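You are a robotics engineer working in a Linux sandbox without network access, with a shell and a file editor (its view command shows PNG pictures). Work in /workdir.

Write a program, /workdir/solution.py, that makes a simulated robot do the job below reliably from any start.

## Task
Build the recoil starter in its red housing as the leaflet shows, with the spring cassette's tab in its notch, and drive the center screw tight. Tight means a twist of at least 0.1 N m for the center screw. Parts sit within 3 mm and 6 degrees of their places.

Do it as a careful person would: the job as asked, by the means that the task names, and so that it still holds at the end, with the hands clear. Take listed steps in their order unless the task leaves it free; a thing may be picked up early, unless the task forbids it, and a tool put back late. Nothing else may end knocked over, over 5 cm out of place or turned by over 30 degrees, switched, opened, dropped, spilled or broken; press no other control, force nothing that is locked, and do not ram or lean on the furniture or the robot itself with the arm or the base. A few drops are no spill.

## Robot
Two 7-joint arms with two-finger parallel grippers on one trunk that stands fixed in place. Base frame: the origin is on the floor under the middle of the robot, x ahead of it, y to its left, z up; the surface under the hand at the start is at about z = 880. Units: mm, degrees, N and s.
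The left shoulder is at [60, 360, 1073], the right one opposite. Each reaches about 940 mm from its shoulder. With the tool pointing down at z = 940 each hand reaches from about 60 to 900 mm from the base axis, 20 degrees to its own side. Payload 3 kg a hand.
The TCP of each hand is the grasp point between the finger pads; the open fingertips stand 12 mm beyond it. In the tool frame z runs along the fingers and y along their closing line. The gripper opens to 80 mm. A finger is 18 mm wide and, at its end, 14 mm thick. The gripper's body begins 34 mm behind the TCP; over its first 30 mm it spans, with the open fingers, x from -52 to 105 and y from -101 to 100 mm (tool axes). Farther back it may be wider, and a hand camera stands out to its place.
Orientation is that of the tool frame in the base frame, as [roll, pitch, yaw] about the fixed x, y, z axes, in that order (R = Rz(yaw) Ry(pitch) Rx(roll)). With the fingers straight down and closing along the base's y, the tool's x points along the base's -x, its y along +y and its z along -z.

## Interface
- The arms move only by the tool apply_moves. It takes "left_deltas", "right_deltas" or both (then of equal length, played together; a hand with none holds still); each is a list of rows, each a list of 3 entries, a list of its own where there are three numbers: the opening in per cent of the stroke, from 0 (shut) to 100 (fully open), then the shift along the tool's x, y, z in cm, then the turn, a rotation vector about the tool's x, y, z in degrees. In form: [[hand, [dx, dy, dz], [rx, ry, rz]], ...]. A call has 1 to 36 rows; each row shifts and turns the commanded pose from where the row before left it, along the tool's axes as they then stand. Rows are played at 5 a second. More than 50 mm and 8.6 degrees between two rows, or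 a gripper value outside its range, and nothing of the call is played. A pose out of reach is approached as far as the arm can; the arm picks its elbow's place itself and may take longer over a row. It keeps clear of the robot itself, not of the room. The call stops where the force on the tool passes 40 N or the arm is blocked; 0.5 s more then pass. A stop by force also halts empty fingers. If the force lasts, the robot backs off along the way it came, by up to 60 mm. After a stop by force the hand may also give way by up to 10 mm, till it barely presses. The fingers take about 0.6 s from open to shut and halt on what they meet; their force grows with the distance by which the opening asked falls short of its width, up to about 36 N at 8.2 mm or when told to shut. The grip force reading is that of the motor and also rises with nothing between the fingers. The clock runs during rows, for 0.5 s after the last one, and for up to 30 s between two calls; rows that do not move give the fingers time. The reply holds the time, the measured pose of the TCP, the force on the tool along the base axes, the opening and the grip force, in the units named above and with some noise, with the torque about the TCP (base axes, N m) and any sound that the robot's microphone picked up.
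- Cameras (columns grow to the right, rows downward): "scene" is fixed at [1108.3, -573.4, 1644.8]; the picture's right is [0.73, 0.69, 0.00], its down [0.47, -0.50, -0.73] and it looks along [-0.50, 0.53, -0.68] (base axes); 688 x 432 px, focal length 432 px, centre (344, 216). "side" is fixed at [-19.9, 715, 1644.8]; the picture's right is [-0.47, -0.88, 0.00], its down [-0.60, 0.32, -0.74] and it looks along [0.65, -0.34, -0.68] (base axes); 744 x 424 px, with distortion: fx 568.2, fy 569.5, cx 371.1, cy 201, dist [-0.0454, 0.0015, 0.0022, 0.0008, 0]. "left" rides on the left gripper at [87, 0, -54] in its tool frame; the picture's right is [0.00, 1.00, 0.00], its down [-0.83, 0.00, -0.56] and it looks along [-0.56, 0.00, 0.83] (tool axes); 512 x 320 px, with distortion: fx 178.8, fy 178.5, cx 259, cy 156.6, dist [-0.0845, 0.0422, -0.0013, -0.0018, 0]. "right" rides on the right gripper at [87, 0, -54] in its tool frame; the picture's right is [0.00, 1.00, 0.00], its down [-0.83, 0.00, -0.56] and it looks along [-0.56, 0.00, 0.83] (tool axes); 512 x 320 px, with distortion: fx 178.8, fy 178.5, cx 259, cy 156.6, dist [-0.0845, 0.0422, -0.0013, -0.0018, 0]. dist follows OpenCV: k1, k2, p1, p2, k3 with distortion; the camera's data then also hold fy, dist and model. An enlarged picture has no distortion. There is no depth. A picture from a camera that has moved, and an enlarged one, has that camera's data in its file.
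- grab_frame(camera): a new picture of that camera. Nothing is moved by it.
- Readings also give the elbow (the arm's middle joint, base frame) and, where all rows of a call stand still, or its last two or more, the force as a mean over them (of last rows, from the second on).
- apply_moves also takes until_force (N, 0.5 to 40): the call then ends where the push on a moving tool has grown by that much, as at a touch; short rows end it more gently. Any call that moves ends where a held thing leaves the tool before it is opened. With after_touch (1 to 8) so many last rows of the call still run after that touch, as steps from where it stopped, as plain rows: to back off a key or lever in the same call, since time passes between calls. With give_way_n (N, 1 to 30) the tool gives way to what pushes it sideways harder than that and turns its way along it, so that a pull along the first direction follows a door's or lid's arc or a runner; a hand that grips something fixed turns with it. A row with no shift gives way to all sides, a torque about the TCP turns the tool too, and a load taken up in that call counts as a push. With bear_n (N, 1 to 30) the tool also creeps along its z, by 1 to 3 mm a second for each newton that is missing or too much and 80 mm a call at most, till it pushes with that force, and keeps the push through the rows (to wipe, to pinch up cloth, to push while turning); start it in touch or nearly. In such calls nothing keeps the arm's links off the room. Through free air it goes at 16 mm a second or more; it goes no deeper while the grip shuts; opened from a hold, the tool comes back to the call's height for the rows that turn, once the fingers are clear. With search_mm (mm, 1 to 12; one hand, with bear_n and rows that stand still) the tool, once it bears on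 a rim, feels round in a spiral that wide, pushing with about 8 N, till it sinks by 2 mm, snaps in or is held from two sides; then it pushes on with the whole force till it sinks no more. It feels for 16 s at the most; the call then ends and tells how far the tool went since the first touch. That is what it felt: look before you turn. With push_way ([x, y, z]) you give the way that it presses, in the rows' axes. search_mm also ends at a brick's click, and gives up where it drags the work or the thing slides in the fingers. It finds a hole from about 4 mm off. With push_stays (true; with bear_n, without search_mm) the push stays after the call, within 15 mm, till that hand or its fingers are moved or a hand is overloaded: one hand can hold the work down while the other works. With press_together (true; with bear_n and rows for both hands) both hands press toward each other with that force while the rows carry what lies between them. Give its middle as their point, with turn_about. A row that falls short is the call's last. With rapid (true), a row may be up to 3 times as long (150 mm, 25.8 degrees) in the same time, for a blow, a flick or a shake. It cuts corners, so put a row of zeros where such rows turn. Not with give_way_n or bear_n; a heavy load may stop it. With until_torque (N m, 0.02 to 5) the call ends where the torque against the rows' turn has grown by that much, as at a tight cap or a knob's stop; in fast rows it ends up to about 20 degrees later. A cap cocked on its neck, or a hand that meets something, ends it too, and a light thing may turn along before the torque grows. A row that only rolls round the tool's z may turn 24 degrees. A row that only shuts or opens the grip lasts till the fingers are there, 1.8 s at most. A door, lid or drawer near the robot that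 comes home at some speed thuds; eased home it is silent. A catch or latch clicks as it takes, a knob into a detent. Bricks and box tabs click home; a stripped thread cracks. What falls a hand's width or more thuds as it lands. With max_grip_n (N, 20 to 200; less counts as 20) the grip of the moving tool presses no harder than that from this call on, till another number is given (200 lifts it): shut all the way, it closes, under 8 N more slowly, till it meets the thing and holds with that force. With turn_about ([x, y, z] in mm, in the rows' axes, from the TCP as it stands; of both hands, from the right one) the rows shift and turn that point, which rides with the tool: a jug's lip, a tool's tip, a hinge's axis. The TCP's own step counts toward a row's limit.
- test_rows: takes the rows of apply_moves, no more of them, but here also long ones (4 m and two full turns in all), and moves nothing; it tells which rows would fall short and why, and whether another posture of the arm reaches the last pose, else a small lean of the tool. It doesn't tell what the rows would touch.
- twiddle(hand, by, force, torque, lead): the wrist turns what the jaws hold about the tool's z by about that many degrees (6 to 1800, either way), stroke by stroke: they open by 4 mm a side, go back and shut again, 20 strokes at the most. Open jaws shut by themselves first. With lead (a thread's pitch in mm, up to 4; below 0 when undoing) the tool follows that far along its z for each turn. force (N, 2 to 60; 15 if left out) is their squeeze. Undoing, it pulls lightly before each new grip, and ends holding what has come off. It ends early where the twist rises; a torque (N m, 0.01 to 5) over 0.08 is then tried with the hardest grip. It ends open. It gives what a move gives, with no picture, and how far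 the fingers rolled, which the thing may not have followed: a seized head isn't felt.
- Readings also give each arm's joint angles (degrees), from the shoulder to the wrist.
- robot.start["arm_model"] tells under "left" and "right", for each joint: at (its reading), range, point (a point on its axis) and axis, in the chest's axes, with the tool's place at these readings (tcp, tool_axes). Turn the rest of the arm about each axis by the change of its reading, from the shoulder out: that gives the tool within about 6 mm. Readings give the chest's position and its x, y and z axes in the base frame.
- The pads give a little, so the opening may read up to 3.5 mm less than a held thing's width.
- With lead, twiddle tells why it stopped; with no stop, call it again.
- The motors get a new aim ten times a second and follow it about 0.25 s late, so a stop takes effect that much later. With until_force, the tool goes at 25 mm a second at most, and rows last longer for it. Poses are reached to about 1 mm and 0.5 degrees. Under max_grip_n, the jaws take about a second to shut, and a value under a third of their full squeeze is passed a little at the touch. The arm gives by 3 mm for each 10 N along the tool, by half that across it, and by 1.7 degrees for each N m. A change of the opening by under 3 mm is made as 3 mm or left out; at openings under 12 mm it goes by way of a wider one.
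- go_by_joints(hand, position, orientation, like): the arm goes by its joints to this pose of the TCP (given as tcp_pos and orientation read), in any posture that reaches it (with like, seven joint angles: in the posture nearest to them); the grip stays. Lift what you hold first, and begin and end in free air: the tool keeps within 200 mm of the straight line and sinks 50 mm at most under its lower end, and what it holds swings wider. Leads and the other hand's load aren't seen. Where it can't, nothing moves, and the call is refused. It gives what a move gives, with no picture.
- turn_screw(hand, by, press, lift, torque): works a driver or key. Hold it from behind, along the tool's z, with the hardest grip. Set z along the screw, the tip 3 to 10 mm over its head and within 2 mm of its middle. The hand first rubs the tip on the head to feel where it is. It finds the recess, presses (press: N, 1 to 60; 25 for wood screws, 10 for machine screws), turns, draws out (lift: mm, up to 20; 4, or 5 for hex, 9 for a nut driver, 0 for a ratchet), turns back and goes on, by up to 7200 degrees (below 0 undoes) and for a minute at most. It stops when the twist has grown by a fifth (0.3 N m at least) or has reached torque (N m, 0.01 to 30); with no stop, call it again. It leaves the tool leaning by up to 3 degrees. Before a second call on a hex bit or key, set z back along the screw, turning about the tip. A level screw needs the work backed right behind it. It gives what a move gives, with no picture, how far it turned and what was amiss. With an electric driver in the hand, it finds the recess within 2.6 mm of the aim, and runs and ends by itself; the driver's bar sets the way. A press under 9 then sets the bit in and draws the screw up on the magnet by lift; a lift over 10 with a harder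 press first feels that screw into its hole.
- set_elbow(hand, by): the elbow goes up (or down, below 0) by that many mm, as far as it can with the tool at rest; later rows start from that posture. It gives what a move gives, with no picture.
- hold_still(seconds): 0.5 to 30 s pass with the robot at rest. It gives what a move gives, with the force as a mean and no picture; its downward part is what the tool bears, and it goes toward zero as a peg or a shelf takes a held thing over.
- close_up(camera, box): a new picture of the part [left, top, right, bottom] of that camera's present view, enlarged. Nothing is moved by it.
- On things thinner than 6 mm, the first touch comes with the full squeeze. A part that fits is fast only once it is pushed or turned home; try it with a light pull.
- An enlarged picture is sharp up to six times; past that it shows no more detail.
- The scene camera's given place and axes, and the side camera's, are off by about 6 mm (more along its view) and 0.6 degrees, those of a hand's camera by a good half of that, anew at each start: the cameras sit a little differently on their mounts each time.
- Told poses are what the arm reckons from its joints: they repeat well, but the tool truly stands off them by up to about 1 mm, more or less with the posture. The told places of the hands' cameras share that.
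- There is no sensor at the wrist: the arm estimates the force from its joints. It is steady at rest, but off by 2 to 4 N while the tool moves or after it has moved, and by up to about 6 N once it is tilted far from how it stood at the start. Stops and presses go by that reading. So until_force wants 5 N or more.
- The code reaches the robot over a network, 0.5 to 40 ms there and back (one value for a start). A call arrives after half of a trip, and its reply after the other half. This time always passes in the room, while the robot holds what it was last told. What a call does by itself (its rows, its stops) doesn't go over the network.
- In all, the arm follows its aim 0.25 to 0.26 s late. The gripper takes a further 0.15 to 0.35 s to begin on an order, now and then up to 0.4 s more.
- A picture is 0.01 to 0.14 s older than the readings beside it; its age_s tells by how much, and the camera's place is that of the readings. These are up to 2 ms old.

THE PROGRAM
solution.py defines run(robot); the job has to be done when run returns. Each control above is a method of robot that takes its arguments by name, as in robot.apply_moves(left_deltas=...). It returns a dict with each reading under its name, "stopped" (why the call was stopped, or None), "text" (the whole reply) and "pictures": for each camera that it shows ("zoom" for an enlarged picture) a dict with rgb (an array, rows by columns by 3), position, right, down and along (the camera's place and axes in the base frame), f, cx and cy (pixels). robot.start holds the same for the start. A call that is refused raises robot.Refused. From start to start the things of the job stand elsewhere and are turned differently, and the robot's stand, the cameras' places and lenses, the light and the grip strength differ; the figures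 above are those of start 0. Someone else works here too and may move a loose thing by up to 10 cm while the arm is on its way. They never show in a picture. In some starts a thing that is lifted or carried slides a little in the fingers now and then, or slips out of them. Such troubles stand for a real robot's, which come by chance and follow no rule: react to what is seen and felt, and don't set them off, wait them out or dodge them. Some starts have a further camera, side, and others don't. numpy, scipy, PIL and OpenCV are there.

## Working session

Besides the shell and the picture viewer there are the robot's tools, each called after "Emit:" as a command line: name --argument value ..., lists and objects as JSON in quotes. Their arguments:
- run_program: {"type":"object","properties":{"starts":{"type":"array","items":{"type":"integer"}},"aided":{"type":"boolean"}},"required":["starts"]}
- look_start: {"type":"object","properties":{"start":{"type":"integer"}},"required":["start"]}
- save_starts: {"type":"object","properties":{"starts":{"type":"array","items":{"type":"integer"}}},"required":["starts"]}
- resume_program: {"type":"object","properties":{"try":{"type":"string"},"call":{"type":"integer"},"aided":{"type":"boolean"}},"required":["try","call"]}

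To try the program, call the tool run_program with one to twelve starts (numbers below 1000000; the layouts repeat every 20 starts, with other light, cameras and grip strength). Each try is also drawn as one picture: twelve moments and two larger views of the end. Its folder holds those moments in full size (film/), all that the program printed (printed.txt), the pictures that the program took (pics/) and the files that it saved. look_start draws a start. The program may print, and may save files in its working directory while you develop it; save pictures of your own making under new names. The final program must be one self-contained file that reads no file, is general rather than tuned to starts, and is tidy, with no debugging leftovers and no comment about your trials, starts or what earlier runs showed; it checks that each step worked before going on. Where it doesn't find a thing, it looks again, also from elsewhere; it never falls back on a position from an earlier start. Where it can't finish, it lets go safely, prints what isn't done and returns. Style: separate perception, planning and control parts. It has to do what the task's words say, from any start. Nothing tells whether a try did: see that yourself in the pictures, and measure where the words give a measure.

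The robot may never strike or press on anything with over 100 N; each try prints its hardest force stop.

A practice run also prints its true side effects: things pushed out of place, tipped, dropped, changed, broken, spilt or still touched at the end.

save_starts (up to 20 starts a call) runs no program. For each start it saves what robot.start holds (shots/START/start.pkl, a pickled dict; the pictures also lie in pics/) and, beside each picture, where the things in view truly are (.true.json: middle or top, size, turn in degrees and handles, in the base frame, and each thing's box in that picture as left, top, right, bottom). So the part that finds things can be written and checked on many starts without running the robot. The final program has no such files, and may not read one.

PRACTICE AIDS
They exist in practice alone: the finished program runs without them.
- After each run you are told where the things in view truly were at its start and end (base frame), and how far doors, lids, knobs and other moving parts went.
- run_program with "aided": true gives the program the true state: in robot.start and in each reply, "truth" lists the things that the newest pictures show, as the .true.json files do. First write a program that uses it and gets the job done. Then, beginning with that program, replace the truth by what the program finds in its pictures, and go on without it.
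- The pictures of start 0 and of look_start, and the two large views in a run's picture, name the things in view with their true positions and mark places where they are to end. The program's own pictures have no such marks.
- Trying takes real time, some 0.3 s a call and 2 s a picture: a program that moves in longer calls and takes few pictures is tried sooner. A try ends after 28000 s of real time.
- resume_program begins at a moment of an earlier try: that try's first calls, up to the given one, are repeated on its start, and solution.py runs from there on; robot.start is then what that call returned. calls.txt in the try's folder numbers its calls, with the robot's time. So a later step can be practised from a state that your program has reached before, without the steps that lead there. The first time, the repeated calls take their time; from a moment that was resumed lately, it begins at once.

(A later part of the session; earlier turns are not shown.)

```bash
cd /workdir; cat dev/src/c_vision.py
```

```text
# ---------------------------------------------------------------------------
# Perception: pictures in, poses out
# ---------------------------------------------------------------------------

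def camera_pose(picture):
    """A picture's told camera pose: x to the right, y down, z along the view."""
    axes = np.column_stack([picture['right'], picture['down'], picture['along']])
    return pose(picture['position'], Rotation.from_matrix(axes).as_rotvec(degrees=True))


class View:
    """An undistorted picture, where it was taken from, and what stood in the way."""

    def __init__(self, picture, camera, white=None, blinds=()):
        self.rgb = picture['rgb'].astype(np.float32)
        self.focal, self.centre = picture['f'], np.array([picture['cx'], picture['cy']])
        self.size = np.array(self.rgb.shape[1::-1])
        self.camera, self.white, self.blinds = camera, white, list(blinds)
        self.tone = cv2.GaussianBlur(np.log(self.rgb + 25), (0, 0), 0.8)
        self.maps = {}

    @property
    def eye(self):
        return origin(self.camera)

    def pixels(self, points):
        local = (points - self.eye) @ self.camera[:3, :3]
        return self.centre + self.focal * local[..., :2] / np.maximum(local[..., 2:], 1)

    def rays(self, pixels):
        flat = (np.asarray(pixels, float) - self.centre) / self.focal
        return np.concatenate([flat, 1 + 0 * flat[..., :1]], -1) @ self.camera[:3, :3].T

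    def on_level(self, pixels, height):
        """The points at this height that the pixels show."""
        rays = self.rays(pixels)
        return self.eye + rays * ((height - self.eye[2]) / np.minimum(rays[..., 2], -0.05))[..., None]

    def scale(self, point):
        """Pixels per mm at a point."""
        return self.focal / max((point - self.eye) @ axis(self.camera), 20)

    def within(self, pixels, border=2):
        return np.all((pixels > border) & (pixels < self.size - border), -1)

    def lookup(self, image, pixels):
        cells = np.clip(pixels, 0, self.size - 1).astype(int)
        return image[cells[..., 1], cells[..., 0]]

    def unblocked(self, points, others=()):
        """Which points neither the fingers nor these other things hide."""
        free = np.ones(len(points), bool)
        for shape, frame in [*self.blinds, *others]:
            back = inverse(frame)
            free &= ~shape.hides(placed(back, points), point_in(back, self.eye))
        return free

    def open_map(self):
        """The pixels that the fingers leave free."""
        if 'open' not in self.maps:
            image = np.ones(self.rgb.shape[:2], np.uint8)
            for shape, frame in self.blinds:
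                for solid in shape.solids:
                    corners = [[*xy, z] for xy in solid.corners for z in (solid.low, solid.high)]
                    cv2.fillConvexPoly(image, cv2.convexHull(self.pixels(placed(frame, corners)).astype(np.int32)), 0)
            self.maps['open'] = cv2.erode(image, np.ones((5, 5), np.uint8)) > 0
        return self.maps['open']

    def edge_map(self, blur):
        """Per pixel, how sure an edge is there, as a vector at twice the angle of its normal."""
        blur = 2 ** round(np.log2(max(blur, 1)))
        if blur not in self.maps:
            tone = cv2.GaussianBlur(self.tone, (0, 0), blur / 2) if blur > 1 else self.tone
            du, dv = (cv2.Sobel(tone, cv2.CV_32F, *order) * (blur + 1) / 8 for order in ((1, 0), (0, 1)))
            double = np.dstack([np.sum(du * du - dv * dv, 2), np.sum(2 * du * dv, 2)])
            strength = np.sqrt(length(double))[..., None]
            sure = unit(double) * strength / (strength + 0.09)
            self.maps[blur] = cv2.GaussianBlur(sure, (0, 0), blur / 3)
        return self.maps[blur]

    def colour_map(self, colour):
        """Per pixel, whether it may belong to a thing of this colour."""
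        if colour not in self.maps:
            red, green, blue = np.moveaxis(np.log((cv2.GaussianBlur(self.rgb, (0, 0), 1) + 8) / self.white), 2, 0)
            self.maps[colour] = (colour(red - green, green - blue, green) * self.open_map()).astype(np.float32)
        return self.maps[colour]

    def patch_map(self, colour, radius):
        """Per pixel, by how much more of the colour lies within this many pixels than round about."""
        shrink = min(1.0, 6 / radius)
        image = cv2.resize(self.colour_map(colour), None, fx=shrink, fy=shrink, interpolation=cv2.INTER_AREA)
        inner, outer = (cv2.GaussianBlur(image, (0, 0), radius * shrink * share) for share in (0.6, 1.6))
        return cv2.resize(inner - outer, self.size, interpolation=cv2.INTER_CUBIC)

    def nearest_edges(self, pixels, normals, reach):
        """Along each normal, the offset to the likeliest edge, and that edge's weight."""
        steps = np.arange(-reach - 1, reach + 1.01, 0.5)
        across = pixels[:, None] + steps[:, None] * normals[:, None] - 0.5
        along = normals[:, None, ::-1] * [1, -1]
        profile = np.mean([cv2.remap(self.tone, (across + k * along).astype(np.float32), None, cv2.INTER_LINEAR,
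                                     borderMode=cv2.BORDER_REPLICATE) for k in (-1.5, 0, 1.5)], 0)
        slope = length(profile[:, 2:] - profile[:, :-2])
        before, here, after = slope[:, :-2], slope[:, 1:-1], slope[:, 2:]
        steps = steps[2:-2]
        merit = np.sqrt(here) * ((here >= after) & (here > before)) * np.exp(-(steps / reach) ** 2)
        best = merit.argmax(1)
        before, here, after = (values[np.arange(len(best)), best] for values in (before, here, after))
        offsets = steps[best] + np.clip((before - after) / np.minimum(before - 2 * here + after, -1e-9), -1, 1) / 4
        return offsets, (merit.max(1) > 0.1) * np.minimum(1, here / 0.06)


def likeness(shape, frames, view, blur, colour=None, stride=1):
    """How well the shape, at each of many poses, lies on a view's edges and colours: 0 to 1."""
    eyes = np.einsum('nij,ni->nj', frames[:, :3, :3], view.eye - origin(frames))
    points, tangents, facing = shape.contours(eyes, stride)
    pixels = view.pixels(placed(frames, points))
    du, dv = np.moveaxis(unit(view.pixels(placed(frames, points + 0.1 * tangents)) - pixels), -1, 0)
    edge = view.lookup(view.edge_map(blur * view.scale(origin(frames).mean(0))), pixels)
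    agreement = np.maximum(edge[..., 0] * (dv * dv - du * du) - edge[..., 1] * 2 * du * dv, -0.1)
    shown = view.within(pixels) & view.lookup(view.open_map(), pixels)
    score = np.sum(facing * np.where(shown, agreement, 0.15), 1) / np.maximum(facing.sum(1), 1)
    if colour:
        pixels = view.pixels(placed(frames, shape.core))
        shown = view.within(pixels) & view.lookup(view.open_map(), pixels)
        score *= 0.2 + 0.8 * np.where(shown, view.lookup(view.colour_map(colour), pixels), 0.6).mean(1)
    return score


def climb(shape, frames, views, spread, colour=None, rounds=6, crowd=400):
    """Random search from these poses for the likest one.

    The spread gives the first steps: shifts along and turns about the base axes.
    Returns the pose and its likeness.
    """
    random = np.random.default_rng(1)
    spread = np.array(spread, float)
    for step in np.geomspace(1, min(0.15, 0.5 / spread[0]), rounds):
        parents = frames[random.integers(len(frames), size=crowd)]
        change = random.normal(size=(crowd, 6)) * spread * step
        middles = point_in(parents, shape.middle)
        frames = np.vstack([frames, pose(middles + change[:, :3], change[:, 3:]) @ shifted(parents, -middles)])
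        blur = max(spread[0] * step * 0.8, 0.35)
        scores = np.mean([likeness(shape, frames, view, blur, colour, 2) for view in views], 0)
        frames = frames[np.argsort(-scores)[:crowd // 20]]
    return frames[0], scores.max()


@dataclass(order=True)
class Fit:
    """A fitted pose, and the share of the expected contours that were found on it."""
    pose: np.ndarray = field(compare=False)
    support: float


def visible_contours(shape, frame, view, others):
    eye = point_in(inverse(frame), view.eye)
    points, tangents, facing = (piece[0] for piece in shape.contours(eye[None]))
    points, tangents = points[facing], tangents[facing] @ frame[:3, :3].T
    world = placed(frame, points)
    keep = view.within(view.pixels(world), 4) & ~shape.hides(points, eye) & view.unblocked(world, others)
    return points[keep], unit(view.pixels(world + 0.1 * tangents) - view.pixels(world))[keep, ::-1] * [1, -1]


def fit(sights, frame, slack, others, reaches, pivot):
    """Draws a pose onto the edges in some views.

    The sights are pairs of shape and view.  The slack is how far the pose may
    be from the given one, along and about the shape's own axes at the pivot.
    """
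    anchor = inverse(frame @ pose(pivot))
    slack = np.maximum(slack, 1e-3)
    misses, weights = np.zeros(0), np.zeros(0)
    for reach in reaches:
        targets = []
        for shape, view in sights:
            points, normals = visible_contours(shape, frame, view, others)
            if len(points):
                pixels = view.pixels(placed(frame, points))
                span = max(2, round(reach * view.scale(point_in(frame, shape.middle))))
                offsets, weight = view.nearest_edges(pixels, normals, span)
                targets.append((view, points, normals, np.sum(pixels * normals, 1) + offsets, weight, span))
        for _ in range(4 if targets else 0):
            slopes, misses, weights, robust = [], [], [], []
            for view, points, normals, target, weight, span in targets:
                world = placed(frame, points)
                pixels = view.pixels(world)
                pull = np.column_stack([normals * view.focal, -np.sum(normals * (pixels - view.centre), 1)])
                pull = pull @ view.camera[:3, :3].T @ frame[:3, :3] / ((world - view.eye) @ axis(view.camera))[:, None]
                slopes.append(np.hstack([pull, np.radians(np.cross(points - pivot, pull))]))
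                misses.append(target - np.sum(pixels * normals, 1))
                weights.append(weight)
                robust.append(weight / (1 + (misses[-1] / max(0.6, span / 4)) ** 2))
            slopes, misses, weights, robust = map(np.concatenate, (slopes, misses, weights, robust))
            away = anchor @ frame @ pose(pivot)
            away = np.r_[origin(away), turn_of(away)]
            trust = robust / 2
            step = np.linalg.solve(slopes.T * trust @ slopes + np.diag(slack ** -2.0),
                                   slopes.T @ (trust * misses) - away / slack ** 2)
            frame = frame @ pose(step[:3] + pivot, step[3:]) @ pose(-np.asarray(pivot))
    return Fit(frame, np.sum(weights * (np.abs(misses) < 1.2)) / max(len(misses), 25))


def calibrate(pictures, openings, told_mount):
    """A hand camera's true pose on the tool and its white, from pictures of the fingers."""
    sights = [(finger_shape(opening), View(picture, told_mount)) for picture, opening in zip(pictures, openings)]
    frames = pose(lattice(*[np.arange(-12, 13)] * 3)) @ FINGER_AXES
    frame = frames[np.argmax(sum(likeness(shape, frames, view, 1, stride=2) for shape, view in sights))]
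    found = fit(sights, frame, [5, 5, 5, 0.35, 0.35, 0.35], [], (1, 0.6, 0.4, 0.3, 0.3),
                point_in(inverse(frame), origin(told_mount)))
    view, backs = sights[-1][1], lattice(np.array([-1, 1]) * (openings[-1] / 2 + 11.8), range(-3, 8), (8.7,))
    white = np.median(view.lookup(view.rgb, view.pixels(placed(found.pose, backs))), 0) + 8
    return FINGER_AXES @ inverse(found.pose) @ told_mount, white, found.support


def patches(part, view, level):
    """The pixels about which the part's colour gathers at the part's size, strongest first."""
    colour, _, radius = part.mark
    size = radius * view.scale(view.on_level(view.size / 2, level))
    mass = view.patch_map(colour, size)
    rows, columns = np.nonzero((mass > 0.07) & (mass >= cv2.dilate(mass, np.ones((int(size * 0.8) * 2 + 1,) * 2))))
    order = np.argsort(-mass[rows, columns])
    return np.column_stack([columns, rows])[order] + 0.5


def postures(part):
    """The ways the part may lie: the shape that shows, many poses with its mark at the origin, and how loose the tilt is.

    It is level on one of its rests, or leans from there, or has tumbled any way.
    """
    random, centred = np.random.default_rng(2), pose(-np.asarray(part.mark[1]))
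    for rest in part.rests:
        frame = pose(turn=swing(unit(rest), UP)) @ centred
        alike = part.period == 0 and abs(rest[2]) == 1
        yield part.at_rest(frame), frame[None] if alike else spun(np.arange(0, 360, 5)) @ frame, 0
        leans = pose(turn=random.normal(size=(300, 3)) * [18, 18, 0])
        yield part.at_rest(frame), leans @ spun(random.uniform(0, 360, 300)) @ frame, 8
    yield part.shape, pose(turn=Rotation.from_quat(random.normal(size=(1500, 4))).as_rotvec(degrees=True)) @ centred, 12


def unlikeliness(part, frame, tilt):
    """A thing is taken to lean, and even more to be upside down, only on clear evidence."""
    return (0.1 if part.small else 0.05) * (tilt > 0) + 0.25 * (tilt_of(frame) > 135)


def clashes(part, frame, others):
    """Whether the part in this pose would be inside one of the other things."""
    return np.mean(gaps(placed(frame, part.at_rest(frame).core), others) < 0) > 0.3


def oddness(part, frame, things):
    """Grows where the part in this pose would lie inside the things, or where they would not bear it."""
    if not things:
        return 0.0
    hull = placed(frame, part.shape.hull)
    bearing = hull[gaps(hull, things) < 5] - placed(frame, part.shape.core).mean(0)
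    overhang = -np.max(bearing @ heading(np.arange(0, 360, 30)).T, 0, initial=-30).min()
    overlap = -gaps(placed(frame, part.at_rest(frame).hull), things).min()
    return np.clip((overlap - 2) / 30, 0, 0.25) + np.clip((overhang - 5) / 100, 0, 0.1)


def guess(part, view, table, others, ground):
    """Poses at which a wide view may show the part, each with its likeness, best first."""
    guesses = []
    stray = max(2.0, part.mark[2] / 5)
    twins = [point_in(frame, part.mark[1]) for shape, frame in others if shape is part.shape]
    for pixel in patches(part, view, table + 10)[:10]:
        if any(length(view.pixels(twin) - pixel) < 0.7 * part.mark[2] * view.scale(twin) for twin in twins):
            continue
        ray = view.on_level(pixel, np.linspace(table + 80, table, 41))
        beneath = ray[np.argmin(np.r_[view.unblocked(ray, others + ground)[:-1], False]), 2]
        lifts = np.arange(-10 * bool(part.standing), np.clip(table + 65 - beneath, 1, part.shape.radius), 10) if others else [0]
        found = []
        for shape, frames, tilt in postures(part):
            heights = beneath - placed(frames, part.shape.hull[::4])[..., 2].min(1)
            frames = np.vstack([shifted(frames, view.on_level(pixel, heights + lift)) for lift in lifts])
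            frame, score = climb(shape, frames, [view], [stray, stray, 5, tilt, tilt, 10], part.colour)
            found.append((frame, score - unlikeliness(part, frame, tilt) - 0.15 * clashes(part, frame, others)))
        guesses.append(max(found, key=lambda pair: pair[1]))
    return sorted(guesses, key=lambda pair: -pair[1])


def refine(shape, views, frame, others, slack):
    """Fits a shape that is near this pose; the slack is for shift, height, tilt and spin."""
    shift, height, tilt, spin = slack
    return fit([(shape, view) for view in views], frame, [shift, shift, height, tilt, tilt, spin], others,
               (1.5, 1.0, 0.6, 0.4), shape.middle)


def track(shape, views, frame, others, slack):
    """Follows a shape that is expected at this pose but may have moved by a few times the slack.

    A farther pose, and then a spun one, must each be clearly better to be believed.
    """
    shift, height, tilt, spin = slack
    far, _ = climb(shape, frame[None], views, np.array([shift, shift, height, tilt, tilt, spin]) * 1.5)
    straight = moved_to(turned(frame, swing(axis(frame), axis(far)), origin(frame)), origin(far))
    best = refine(shape, views, frame, others, slack)
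    for start in (straight, far) if spin else (straight,):
        found = refine(shape, views, start, others, slack)
        best = found if found.support > best.support + 0.04 else best
    return best


def align(views, shape, frame, others, slack=1.5):
    """Moves the cameras of views from one place, so that they show the shape at just this pose."""
    found = track(shape, views, frame, others, (slack, slack, 0.3, 0.5))
    for view in views if found.support > 0.4 else ():
        view.camera = frame @ inverse(found.pose) @ view.camera


def respun(part, views, found, others):
    """Checks a fit's spin, which only small features may show, against all others."""
    if not part.period:
        return found
    shape, pivot = part.at_rest(found.pose), np.asarray(part.mark[1], float)
    frames = found.pose @ pose(pivot) @ spun(np.arange(9, part.period - 8, 1.5)) @ pose(-pivot)
    start = frames[np.argmax(sum(likeness(shape, frames, view, 0.8) for view in views))]
    start, _ = climb(shape, start[None], views, [1.5, 1.5, 1.5, 0, 0, 3], rounds=4, crowd=200)
    other = refine(shape, views, start, others, (2, 2, 0.5, 4))
    gain = np.mean([np.diff(likeness(shape, np.stack([found.pose, other.pose]), view, 0.8)) for view in views])
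    return other if other.support + gain > found.support + 0.03 else found


def unspun(part, frame):
    """Of a round part's equivalent poses, the one with its x uppermost, or ahead when it is upright."""
    if part.period:
        return frame
    return frame @ spun(azimuth((UP if 20 < tilt_of(frame) < 160 else X) @ frame[:3, :3]))


def awry(part, frame):
    """By how many degrees the part is off all ways in which it rests on a level top."""
    return min(angle_between(UP @ unspun(part, frame)[:3, :3], rest) for rest in part.rests)


def triangulated(part, views, mark):
    """The point near the mark at which the part's colour gathers in all views."""
    colour, _, radius = part.mark
    points = mark + lattice(*[np.arange(-20, 21, 2.5)] * 3)
    masses = [view.lookup(view.patch_map(colour, radius * view.scale(mark)), view.pixels(points)) for view in views]
    return points[np.argmax(np.sum(masses, 0))]


def likeliest(part, views, frame, others, ground):
    """The best fit of a part, in any posture, near this pose; and its merit."""
    mark = point_in(frame, part.mark[1])
    marks = [*(mark + unit(mark - views[0].eye) * np.linspace(-20, 20, 7)[:, None]), triangulated(part, views, mark)]
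    stray = max(2.5, part.mark[2] / 8)
    results = []
    for shape, frames, tilt in [*postures(part), (part.shape, shifted(frame, -mark)[None], 12)]:
        frames = np.vstack([shifted(frames, point) for point in marks])
        start, score = climb(shape, frames, views, [stray, stray, stray, tilt, tilt, 10], part.colour, 7, 600)
        spin = 5 * (part.period > 0 or tilt_of(start) > 10)
        found = refine(part.at_rest(start), views, start, others, (3, 3, tilt + 0.2, spin))
        drawback = unlikeliness(part, start, tilt) + 2 * oddness(part, found.pose, others + ground)
        results.append((found, found.support + score - drawback))
    return max(results, key=lambda result: result[1])


def identify(part, views, frame, others, ground):
    """The pose of a part that lies about there, however it lies, from enlarged views.

    The arm's own error differs a little from view to view, so the support is
    taken from each view by itself.  A part in an odd pose gets less.
    """
    results = [likeliest(part, views, frame, others, ground)]
    while len(results) < 3 and results[-1][0].support < 0.7:
        results.append(likeliest(part, views, results[-1][0].pose, others, ground))
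    frame = respun(part, views, max(results, key=lambda result: result[1])[0], others).pose
    support = np.mean([track(part.at_rest(frame), [view], frame, others, (1, 1, 0.5, 0.5)).support for view in views])
    return Fit(unspun(part, frame), support - min(awry(part, frame), 20) / 200 - oddness(part, frame, others + ground))


def oriented_housing(views, frame):
    """Of the housing's three like-looking poses, the one with its black pull handle in place."""
    frames = frame @ spun([0, 120, 240])
    dark = sum(view.lookup(view.colour_map(black), view.pixels(placed(frames, PULL_HANDLE))).mean(1) for view in views)
    return frames[np.argmax(dark)]
```

```bash
cd /workdir; cat dev/src/d_plan.py
```

```text
# ---------------------------------------------------------------------------
# Planning: what is where, and which poses the hands take
# ---------------------------------------------------------------------------

TABLE_HEIGHT = 880.0
LOOKOUT_HEIGHT = 170.0   # of the TCP over the board, for searching
CLEAR_HEIGHT = 80.0      # over the board, an empty hand passes all of the kit
SIDE_ROOM = 280.0        # a looking hand keeps within this to either side of the housing, and so over the board
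SPARE = 8.0              # the open fingers are this much wider than what they take
APPROACH = 28.0          # from this far off a grasp gets its last look
STAND_OFF = 110.0        # from this far off a hand goes straight to the other one
STROKE = 96.0            # the driver's turn at one go
TIGHT = 0.35             # the twist that the screw is seen to bear in the end
LEANS = [*range(-180, -30, 10), *range(-30, 30, 5), *range(30, 180, 10)]
PAD_SPOTS = lattice((0, -3, 3, -6, 6), (2.5, 4, 5.5, 8))  # off the pad's middle line, and back from its tip


@dataclass(eq=False)
class Item:
    """One thing on the bench: its seat on another thing, and where it was last seen."""
    part: Part
    base: object = None
    seat: np.ndarray = None
    pose: np.ndarray = None
    seated: bool = False
    home: np.ndarray = None         # where it was first taken from
    whereabouts: np.ndarray = None  # where to begin searching when it is not at its pose
    refused: list = field(default_factory=list)  # tool poses from which it could not be taken

    @property
    def middle(self):
        return point_in(self.pose, self.part.shape.middle)

    def goal(self, like, exact=False):
        """Its seated pose; of equivalent ones, the one nearest to the given pose.

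        The exact one is where it would be if its base sat just right, too.
        """
        base = self.base
        goal = (base.goal(base.pose) if exact and base.base else base.pose) @ self.seat
        spin = azimuth((inverse(goal) @ levelled(like))[:3, 0])
        period = self.part.period
        return goal @ spun(round(spin / period) * period if period else spin)

    def at_home(self):
        away = length(self.middle - point_in(self.home, self.part.shape.middle))
        return away < 20 and angle_between(axis(self.pose), axis(self.home)) < 12

    def sits(self):
        if self.base is None:
            return True
        goal = self.goal(self.pose)
        away = length(self.middle - point_in(goal, self.part.shape.middle))
        return away < 2 and difference(goal, self.pose)[1] < 4 and self.base.sits()


class Bench:
    """The things of the job, in the leaflet's order."""

    def __init__(self):
        self.housing = Item(HOUSING, seated=True)
        self.cassette = Item(CASSETTE, self.housing, pose(5 * UP))
        self.reel = Item(REEL, self.housing, pose(15 * UP))
        self.collar = Item(COLLAR, self.housing, pose(38 * UP))
        self.pawls = [Item(PAWL, self.reel, spun(spin) @ pose([*-PAWL_HOLE, 22.75])) for spin in (0, 180)]
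        self.plate = Item(PLATE, self.housing, pose(48 * UP))
        self.screw = Item(SCREW, self.plate, pose(3 * UP))
        self.driver = Item(DRIVER)
        self.steps = [self.cassette, self.reel, self.collar, *self.pawls, self.plate, self.screw]
        self.items = [self.housing, *self.steps, self.driver]

    @property
    def level(self):
        """The height of the board."""
        return TABLE_HEIGHT if self.housing.pose is None else origin(self.housing.pose)[2]

    @property
    def table(self):
        return self.level - BOARD_THICKNESS * (self.housing.pose is not None)

    @property
    def top(self):
        """The height of what is built so far."""
        return max((origin(item.pose)[2] + item.part.shape.hull[:, 2].max() for item in self.items
                    if item.seated and item.pose is not None), default=self.level + CLEAR_HEIGHT)

    @property
    def ground(self):
        """The shapes and poses of the board and the table, once the housing has shown where they are."""
        return [] if self.housing.pose is None else [(shape, levelled(self.housing.pose)) for shape in (JOB_BOARD, TABLE)]

    @property
    def thread_left(self):
        """The gap between the screw's head and the plate."""
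        return max(0.0, origin(self.screw.pose)[2] + HEAD_UNDERSIDE - origin(self.plate.pose)[2] - PLATE_TOP)

    def share_out_pawls(self):
        """The pawl nearer to the housing goes in first."""
        poses = sorted((pawl.pose for pawl in self.pawls),
                       key=lambda frame: np.inf if frame is None else difference(frame, self.housing.pose)[0])
        for pawl, frame in zip(self.pawls, poses):
            pawl.pose = frame

    def besides(self, *left_out):
        """The shapes and poses of the known things, but for these."""
        return [(item.part.shape, item.pose) for item in self.items if item.pose is not None and item not in left_out]

    def update_assembly(self, item, frame):
        """Takes a new pose of one seated thing; the others shift with it."""
        shift = origin(frame) - origin(item.pose)
        for other in self.items:
            if other.seated:
                other.pose = shifted(other.pose, shift)
        item.pose = frame


class Reach:
    """What one arm can reach, from the robot's own model of it."""

    def __init__(self, start, side):
        model = start['arm_model'][side]
        joints, pointing = np.array(model['point']), np.array(model['tool_axes'])[2]
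        wrist = joints[4] - model['tcp']
        self.shoulder = np.array(start['chest position']) + joints[0] @ np.array(start['chest axes'])
        self.side = np.sign(joints[0][1])
        self.span = length(joints[3] - joints[0]) + length(joints[4] - joints[3])
        self.wrist_back, self.wrist_aside = abs(wrist @ pointing), length(np.cross(wrist, pointing))
        self.sense = np.sign(np.dot(model['axis'][6], pointing))
        self.limits = model['range'][6]

    def _flange(self, position, pointing):
        """From the shoulder to the back of the hand, and its direction across the hand."""
        arm = position - self.wrist_back * pointing - self.shoulder
        return arm, unit(arm - np.sum(arm * pointing, -1, keepdims=True) * pointing)

    def margin(self, tools):
        """How much farther the arm could stretch."""
        arm, outward = self._flange(origin(tools), axis(tools))
        return self.span - length(arm - self.wrist_aside * outward)

    def twist(self, tools):
        """About what the last joint reads."""
        outward = self._flange(origin(tools), axis(tools))[1]
        across = np.einsum('...i,...ij->...j', outward, tools[..., :3, :3]) * [-1, 1, 0]
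        return wrapped(self.sense * azimuth(across), np.mean(self.limits))

    def tool(self, position, pointing, twist):
        outward = self._flange(position, pointing)[1]
        x = -heading(self.sense * twist)[:2] @ [outward, np.cross(pointing, outward)]
        frame = pose(position)
        frame[:3, :3] = np.column_stack([x, np.cross(pointing, x), pointing])
        return frame

    def strain(self, tools, rise=0.0):
        """A cost of holding the tool so and of rising from there; infinite out of reach."""
        margin = np.minimum(self.margin(tools), self.margin(shifted(tools, rise * UP)))
        twist = self.twist(tools)
        cost = (np.maximum(14 - margin, 0) / 8) ** 2 + (twist / 130) ** 2
        return np.where((margin > 2) & (twist > self.limits[0] + 2) & (twist < self.limits[1] - 2), cost, np.inf)

    def within(self, tool, margin=3):
        """The tool pose, drawn toward the shoulder until it is in reach."""
        while self.margin(tool) < margin:
            tool = shifted(tool, unit(self.shoulder - origin(tool)) * [2, 2, 0])
        return tool

    def viewpoint(self, point, height, aside=0.0):
        """A tool pose at this height from which the camera sees the point clear of the fingers."""
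        yaw = azimuth(point - self.shoulder)
        position = np.array([*point[:2], height]) + heading(yaw + 90) * aside
        return self.within(pointing_down(position, yaw - aside / 3))

    def route(self, start, end, floor, load=np.zeros((0, 3))):
        """Poses from start to end on which the hand and its load stay above the floor and the wrist unwinds."""
        points = np.vstack([finger_points(FULL_OPENING), PALM_POINTS, load])
        twists = self.twist(start), self.twist(end)
        count = int(max(difference(start, end)[0] / 60, abs(twists[1] - twists[0]) / 24, angle_between(axis(start), axis(end)) / 12)) + 1
        route = []
        for share in np.linspace(0, 1, count + 1):
            position, pointing, twist = ((1 - share) * a + share * b for a, b in
                                         ((origin(start), origin(end)), (axis(start), axis(end)), twists))
            tool = self.tool(position, unit(pointing), twist)
            tool = shifted(tool, max(0, floor - placed(tool, points)[:, 2].min()) * UP)
            route.append(self.within(tool, 20 if 0 < share < 1 else 3))
        return route + [end]


def clearance(tools, points, things, floor=-np.inf):
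    """For each tool pose, the least gap of its points."""
    batches = (tools[first:first + 200] for first in range(0, len(tools), 200))
    return np.concatenate([[], *(gaps(placed(batch, points), things, floor).min(1) for batch in batches)])


def way_out(tools):
    """The steepest way up that leads along the pads."""
    closing = tools[..., :3, 1]
    return unit(UP - closing[..., 2:] * closing)


def crowding(first, second, widths):
    """For pairs of grasps on one part, a cost of the hands being so near each other; infinite if they touch."""
    costs = 0
    for relative, (own, other) in ((inverse(first) @ second, widths), (inverse(second) @ first, widths[::-1])):
        hand = [(PALM, np.eye(4)), (finger_shape(own), FINGER_AXES)]
        fingers = clearance(relative, np.vstack([finger_points(other), finger_points(other + SPARE)]), hand)
        palm = clearance(relative, PALM_POINTS, hand)
        costs += np.where((fingers > 1) & (palm > 6), (np.maximum(4 - fingers, 0) / 1.4) ** 2, np.inf)
    return costs


class Grasps:
    """Grasps of one width on a part: a table of tool poses in the part's frame, and what each costs.

    If they go all round, each row is the one before it, turned on about the part's axis.
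    """

    def __init__(self, part, width, tools, costs, all_round=False):
        self.width, self.tools, self.costs, self.all_round = width, tools, costs, all_round
        self.fingers, self.palm = (clearance(tools.reshape(-1, 4, 4), points, [(part.shape, np.eye(4))]).reshape(tools.shape[:2])
                                   for points in (finger_points(width + 6), PALM_POINTS))

    def costs_at(self, frame, things, floor, spare, steepest, wanted):
        """A cost for each wanted grasp with the part in this pose; infinite where the hand has no room."""
        tools = frame @ self.tools
        tilts = angle_between(axis(tools), -UP)
        fingers, palm = np.where(wanted & (tilts <= steepest), self.fingers, 0), self.palm.copy()
        for room, points, height in ((fingers, finger_points(self.width + spare), 0), (palm, PALM_POINTS, 0),
                                     (fingers, finger_points(self.width), 0), (fingers, finger_points(self.width + spare), 12)):
            can = (fingers > 0.2) & (palm > 4)
            room[can] = np.minimum(room[can], clearance(shifted(tools[can], height * way_out(tools[can])), points, things, floor))
        overhang = (tools[..., 0, :3] @ PALM_POINTS.T).max(-1)
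        cramped = (np.maximum(3 - fingers, 0) / 1.4) ** 2 + ((10 - palm) / 4) ** 2 + (np.maximum(overhang - 60, 0) / 50) ** 2
        return np.where((fingers > 0.2) & (palm > 4), self.costs + (tilts / 12) ** 2 + cramped, np.inf)


@cache
def jaw_grasps(part, jaw):
    """All grasps by one jaw of a part."""
    closings = heading(np.arange(0, 360, 15)) if jaw.direction is None else np.outer((1, -1), jaw.direction)
    pointing = X if abs(closings[0, 2]) > 0.9 else -UP
    square = pose(np.tile(jaw.point, (len(closings), 1)))
    square[:, :3, :3] = np.stack(np.broadcast_arrays(np.cross(closings, pointing), closings, pointing), -1)
    lean, offset, depth = np.array([(lean, *spot) for lean in LEANS if abs(lean) <= jaw.lean for spot in PAD_SPOTS]).T
    tools = square[:, None] @ pose(turn=np.outer(lean, Y)) @ pose(np.outer(offset, X) + np.outer(depth - FINGERTIP, UP))
    costs = jaw.cost + ((8 - depth) / 3.5) ** 2 + (offset / 3.5) ** 2
    return Grasps(part, jaw.width, tools, costs, jaw.direction is None)


def firm_grasps(part):
    return [jaw_grasps(part, jaw) for jaw in part.jaws]


def makeshift_grasps(part, frame):
    """Pinches from above on whatever of the part comes between the pads, good enough to move it aside."""
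    leans = pose(turn=[lean for lean in lattice(*[range(-45, 46, 15)] * 2, (0,)) if length(lean) < 48])
    turns = inverse(frame) @ (leans[:, None] @ pointing_down(0 * UP, np.arange(0, 360, 15))).reshape(-1, 4, 4)
    turns = moved_to(turns, part.shape.middle)
    body = placed(inverse(turns), part.shape.hull)
    x, y, z = np.moveaxis(body, -1, 0).copy()
    found = []
    for offset, depth in lattice(np.linspace(-1, 1, 11) * (part.shape.radius + 2), (3.5, 5.5, 8, 12, 18, 24)):
        aside = np.abs(x - offset)
        tip = np.min(z, 1, where=aside < 8.7, initial=1e3) + depth
        rim, ends, spots, slips = np.maximum(aside - 8.7, z - tip[:, None]), [], [], []
        for across in (y, -y):
            ends.append(np.max(across, 1, where=rim < 0, initial=-1e3))
            slips.append(ends[-1] - np.max(across, 1, where=rim < -1.5, initial=-2e3))
            touching = (rim < 0) & (across > ends[-1][:, None] - 0.8)
            spots.append(np.einsum('ij,ijk->ik', touching, body) / (touching.sum(1)[:, None] + 1e-9))
        tools = turns @ pose(np.column_stack([offset + 0 * tip, (ends[0] - ends[1]) / 2, tip - FINGERTIP]))
        costs = (12 + (angle_between(spots[0] - spots[1], Y) / 10) ** 2 + 10 * np.max(slips, 0) ** 2
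                 + (offset / 15) ** 2 + 12 / depth)
        found.append((tools, costs, np.ceil((ends[0] + ends[1]) / 3) * 3))
    tools, costs, widths = map(np.concatenate, zip(*found))
    good = (costs < 60) & (widths > 3) & (widths <= FULL_OPENING - SPARE)
    return [Grasps(part, width, tools[None, good & (widths == width)], costs[good & (widths == width)])
            for width in np.unique(widths[good])]


@dataclass
class Choice:
    """What some grasps cost one arm, with the part in one pose; a round part may be spun for them."""
    side: str
    grasps: Grasps
    costs: np.ndarray
    spins: np.ndarray

    @property
    def possible(self):
        return np.isfinite(self.costs)


@dataclass
class Transfer:
    """How a part gets from where it is to a goal: by which arm, held how, and let go in which pose."""
    side: str
    grasp: np.ndarray
    width: float
    goal: np.ndarray
    cost: float
    onward: object = None  # how the other hand goes on with it from that goal
    shrink: float = 4      # by how much the fingers may shut farther than the width


def cheapest(options):
    return min((option for option in options if np.isfinite(option.cost)), key=lambda option: option.cost, default=None)


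class Planner:
    def __init__(self, start, bench):
        self.bench = bench
        self.reach = {side: Reach(start, side) for side in ('left', 'right')}

    def nearer_arm(self, point):
        return min(self.reach, key=lambda side: length(point - self.reach[side].shoulder))

    def beyond(self, point, room):
        """By how much the point lies farther to the left, or below 0 to the right, than this from the housing."""
        aside = point[1] - (0 if self.bench.housing.pose is None else origin(self.bench.housing.pose)[1])
        return aside - np.clip(aside, -room, room)

    def in_reach(self, point):
        return (point[0] > 300 and abs(self.beyond(point, SIDE_ROOM)) < 170
                and any(reach.margin(pointing_down(point)) > -40 for reach in self.reach.values()))

    @property
    def straight_ahead(self):
        return np.mean([reach.shoulder + 0.9 * reach.span * X for reach in self.reach.values()], 0)

    @property
    def open_spot(self):
        """A place on the table, before the board, where both hands have room."""
        return np.array([origin(self.bench.housing.pose)[0] - 225, self.straight_ahead[1], self.bench.table])

    def parking(self, side):
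        reach = self.reach[side]
        return pointing_down([reach.shoulder[0] + 470, reach.shoulder[1] - reach.side * 50, self.bench.level + 200])

    def lookouts(self, centre):
        """Places over which to search, from the centre outward, as far as an arm gets."""
        spots = np.array([*centre[:2], self.bench.level]) + lattice((0, -150, -300), (0, -190, 190, -380, 380, -570, 570), (0,))
        spots = [spot for spot in spots if spot[0] > 350 and abs(self.beyond(spot, SIDE_ROOM)) < 130]
        return sorted(spots, key=lambda spot: length((spot - centre)[:2]))

    def obstacles(self, item):
        return self.bench.besides(item) + [(shape, levelled(self.bench.housing.pose)) for shape in (JOB_BOARD, KEEP_OUT)]

    def floor_under(self, item, frame):
        return min(self.bench.level, lowest(item.part.at_rest(frame), frame))

    def choices(self, item, grasps, frame, spare, steepest, rise, wanted=True):
        """For each arm that can, what it costs to hold the item by these grasps in this pose and to rise from there."""
        strains = {side: reach.strain(frame @ grasps.tools, rise) for side, reach in self.reach.items()}
        wanted = wanted & np.isfinite(list(strains.values())).any(0)
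        costs = grasps.costs_at(frame, self.obstacles(item), self.floor_under(item, frame), spare, steepest, wanted)
        choices = [Choice(side, grasps, costs + strain, np.zeros(costs.shape)) for side, strain in strains.items()]
        return [choice for choice in choices if choice.possible.any()]

    def takings(self, item, kinds, frame):
        """The choices for taking the item from this pose; what has failed before costs more."""
        choices = [choice for grasps in kinds for choice in self.choices(item, grasps, frame, SPARE, 48, APPROACH)]
        for choice, tool in itertools.product(choices, item.refused):
            distance, angle = difference(tool, (frame @ choice.grasps.tools).reshape(-1, 4, 4))
            choice.costs += 6 * np.exp(-(distance / 4) ** 2 - (angle / 25) ** 2).reshape(choice.costs.shape)
        return choices

    def leavings(self, item, goal, steepest):
        """The choices for leaving the item at the goal."""
        rise = max(self.bench.top + 8 - lowest(item.part.shape, goal), 15)
        choices = [choice for grasps in firm_grasps(item.part) for choice in self.choices(item, grasps, goal, 5, steepest, rise)]
        for choice in choices:
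            if item.part.period == 0 and choice.grasps.all_round:
                costs = choice.costs
                choice.spins = (costs.argmin(0) - np.arange(len(costs))[:, None]) * 360 / len(costs)
                choice.costs = np.broadcast_to(costs.min(0), costs.shape)
        return choices

    @staticmethod
    def transfer(takings, leavings, goal):
        """The best way for one hand to bring an item to the goal, if there is one."""
        options = []
        for taking, leaving in itertools.product(takings, leavings):
            if (taking.side, taking.grasps) == (leaving.side, leaving.grasps):
                costs, grasps = taking.costs + leaving.costs, taking.grasps
                best = np.unravel_index(costs.argmin(), costs.shape)
                options.append(Transfer(taking.side, grasps.tools[best], grasps.width, goal @ spun(leaving.spins[best]), costs[best]))
        return cheapest(options)

    def meeting(self, grasps):
        """The best pose for a part that both hands hold by these grasps, over the open spot, and its cost."""
        across = swing(axis(grasps['right']) - axis(grasps['left']), Y)
        frames = pose(self.open_spot * [1, 1, 0], np.outer(np.arange(0, 360, 10), Y)) @ pose(turn=across)
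        depths = np.min([placed(frames @ grasp, PALM_POINTS)[..., 2].min(1) for grasp in grasps.values()], 0)
        frames = shifted(frames, np.outer(self.bench.level + 30 - np.minimum(depths, -30), UP))
        costs = -depths / 50
        for side, grasp in grasps.items():
            reach, tools = self.reach[side], frames @ grasp
            costs += reach.strain(tools) + (angle_between(axis(tools), -UP) / 40) ** 2
            costs += ((reach.twist(tools) - np.mean(reach.limits)) / 110) ** 6
        return frames[costs.argmin()], costs.min()

    def relay(self, takings, leavings, goal):
        """The best way for one hand to take an item and pass it to the other, if there is one."""
        options = []
        for first, second in itertools.product(takings, leavings):
            if first.side == second.side:
                continue
            gives, takes = first.grasps.tools[first.possible], second.grasps.tools[second.possible]
            costs = first.costs[first.possible][:, None] + second.costs[second.possible]
            costs[axis(gives) @ axis(takes).T > -0.25] = np.inf
            i, k = np.divmod(np.argsort(costs, axis=None)[:min(4000, np.isfinite(costs).sum())], len(takes))
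            costs = costs[i, k] + crowding(gives[i], takes[k], (first.grasps.width, second.grasps.width))
            for best in np.argsort(costs)[:min(40, np.isfinite(costs).sum())]:
                give, take, spin = gives[i[best]], takes[k[best]], second.spins[second.possible][k[best]]
                frame, cost = self.meeting({first.side: give, second.side: take})
                options.append(Transfer(first.side, give, first.grasps.width, frame, cost + costs[best],
                                        Transfer(second.side, take, second.grasps.width, goal @ spun(spin), 0)))
        return cheapest(options)

    def delivery(self, item):
        """How the item gets to its seat: by one hand if that is easy, else from hand to hand."""
        goal = item.goal(item.pose)
        choices = self.takings(item, firm_grasps(item.part), item.pose), self.leavings(item, goal, 30)
        direct = self.transfer(*choices, goal)
        return direct if direct and direct.cost < 35 else self.relay(*choices, goal) or direct

    def homing(self, item):
        """The best way for one hand to lay the item back where it came from, if there is one."""
        takings = self.takings(item, firm_grasps(item.part), item.pose)
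        return self.transfer(takings, self.leavings(item, item.home, 48), item.home)

    def removal(self, item):
        """The best way to lay the item on the open spot so that it comes to rest there, if there is one."""
        part, options = item.part, []
        takings = self.takings(item, firm_grasps(part) + makeshift_grasps(part, item.pose), item.pose)
        limit = min((taking.costs.min() for taking in takings), default=0) + 25
        turns = [(0 * UP, 60)]
        for (rank, rest), tilt in itertools.product(enumerate(part.bare_rests), (0, 15, 30)):
            turn = swing(item.pose[:3, :3] @ rest, UP)
            turns.append((turn - unit(turn) * min(tilt, length(turn)), 5 * rank + tilt / 3))
        for (turn, drawback), yaw in itertools.product(turns, range(30, 360, 60)):
            frame = spun(yaw) @ pose(turn=turn) @ item.pose
            goal = shifted(frame, self.open_spot - [*point_in(frame, part.shape.middle)[:2], lowest(part.shape, frame)])
            if part is DRIVER and self.driving(goal) is None:
                drawback += 50
            for taking in (taking for taking in takings if taking.costs.min() < limit):
                option = self.transfer([taking], self.choices(item, taking.grasps, goal, 5, 48, 50, taking.costs < limit), goal)
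                if option:
                    options.append(replace(option, cost=option.cost + drawback, shrink=option.width - 2.5))
        return cheapest(options)

    def nudge(self, item):
        """The best straight push with shut fingers that brings the item into the open, if there is one."""
        things, floor = self.obstacles(item), lowest(item.part.shape, item.pose)
        pitfalls = [(REEL_GAP, self.bench.housing.pose)] * self.bench.reel.seated
        body, hand = placed(item.pose, item.part.shape.hull[::5]), np.vstack([finger_points(0), PALM_POINTS])
        surroundings = item.middle + np.vstack([heading(np.arange(0, 360, 20)) * radius for radius in range(12, 48, 5)])
        runs, options = np.arange(0, 81, 4), []
        for bearing in range(0, 360, 15):
            way, shifts = heading(bearing), pose(np.outer(runs, heading(bearing)))
            blocked = np.mean(gaps(placed(shifts, body), things + pitfalls) < -1, 1)
            cramped = np.mean(gaps(placed(shifts, surroundings), things) < 0, 1)
            drawback = (400 * np.maximum.accumulate(blocked) + 100 * (blocked + cramped) + runs / 60
                        + length(item.middle + origin(shifts) - self.open_spot) / 15)
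            for turn, aside, height in itertools.product(range(0, 360, 90), (0, -5, 5, -10, 10), (1.5, 6)):
                tool = pointing_down([*item.middle[:2], floor + FINGERTIP + height] + aside * heading(bearing + 90), bearing + turn)
                tool = shifted(tool, way * ((body @ way).min() - (placed(tool, hand[hand[:, 2] > 0]) @ way).max() - 2))
                clear = clearance(shifts @ tool, hand, things, self.bench.table) > 0.8
                for side, reach in self.reach.items():
                    costs = np.maximum.accumulate(np.where(clear, reach.strain(shifts @ tool, 20), np.inf))
                    costs += np.maximum(20 - reach.margin(shifts @ pointing_down(item.middle)), 0) / 4
                    costs = np.where(runs > 10, costs + drawback + (aside / 3) ** 2 + 2 * height, np.inf)
                    options.append(Transfer(side, inverse(item.pose) @ tool, 0, shifts[costs.argmin()] @ item.pose, costs.min()))
        return cheapest(options)

    def over_screw(self, side):
        """The upright tool pose whose fingertips go round the screw's head."""
        head = point_in(self.bench.screw.pose, (HEAD_UNDERSIDE + 1.3) * UP)
        return pointing_down(head + FINGERTIP * UP, azimuth(head - self.reach[side].shoulder))

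    def driving(self, frame):
        """The best way to take the driver from this pose and stand it on the screw, at the start of a stroke."""
        head, options = point_in(self.bench.screw.pose, HEAD_TOP * UP), []
        for taking in self.takings(self.bench.driver, [jaw_grasps(DRIVER, DRIVING_JAW)], frame):
            reach, costs = self.reach[taking.side], taking.costs
            grasp = taking.grasps.tools[np.unravel_index(costs.argmin(), costs.shape)]
            yaw = azimuth(head - reach.shoulder) - 15 * reach.side + STROKE / 2
            goal = pose(head) @ spun(yaw - azimuth(axis(grasp)))
            strain = reach.strain(goal @ spun([0, -STROKE]) @ grasp, 20).sum()
            options.append(Transfer(taking.side, grasp, DRIVING_JAW.width, goal, costs.min() + strain))
        return cheapest(options)

    def side_views(self, side, point):
        """Two tool poses from which a hand sees a point that the other hand stands over."""
        reach = self.reach[side]
        bearings = azimuth(reach.shoulder - point) - reach.side * np.array([15, 52])
        return [reach.within(pointing_down(point + heading(bearing) * away + 80 * UP, bearing + 180, 12))
                for bearing, away in zip(bearings, (160, 190))]
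```

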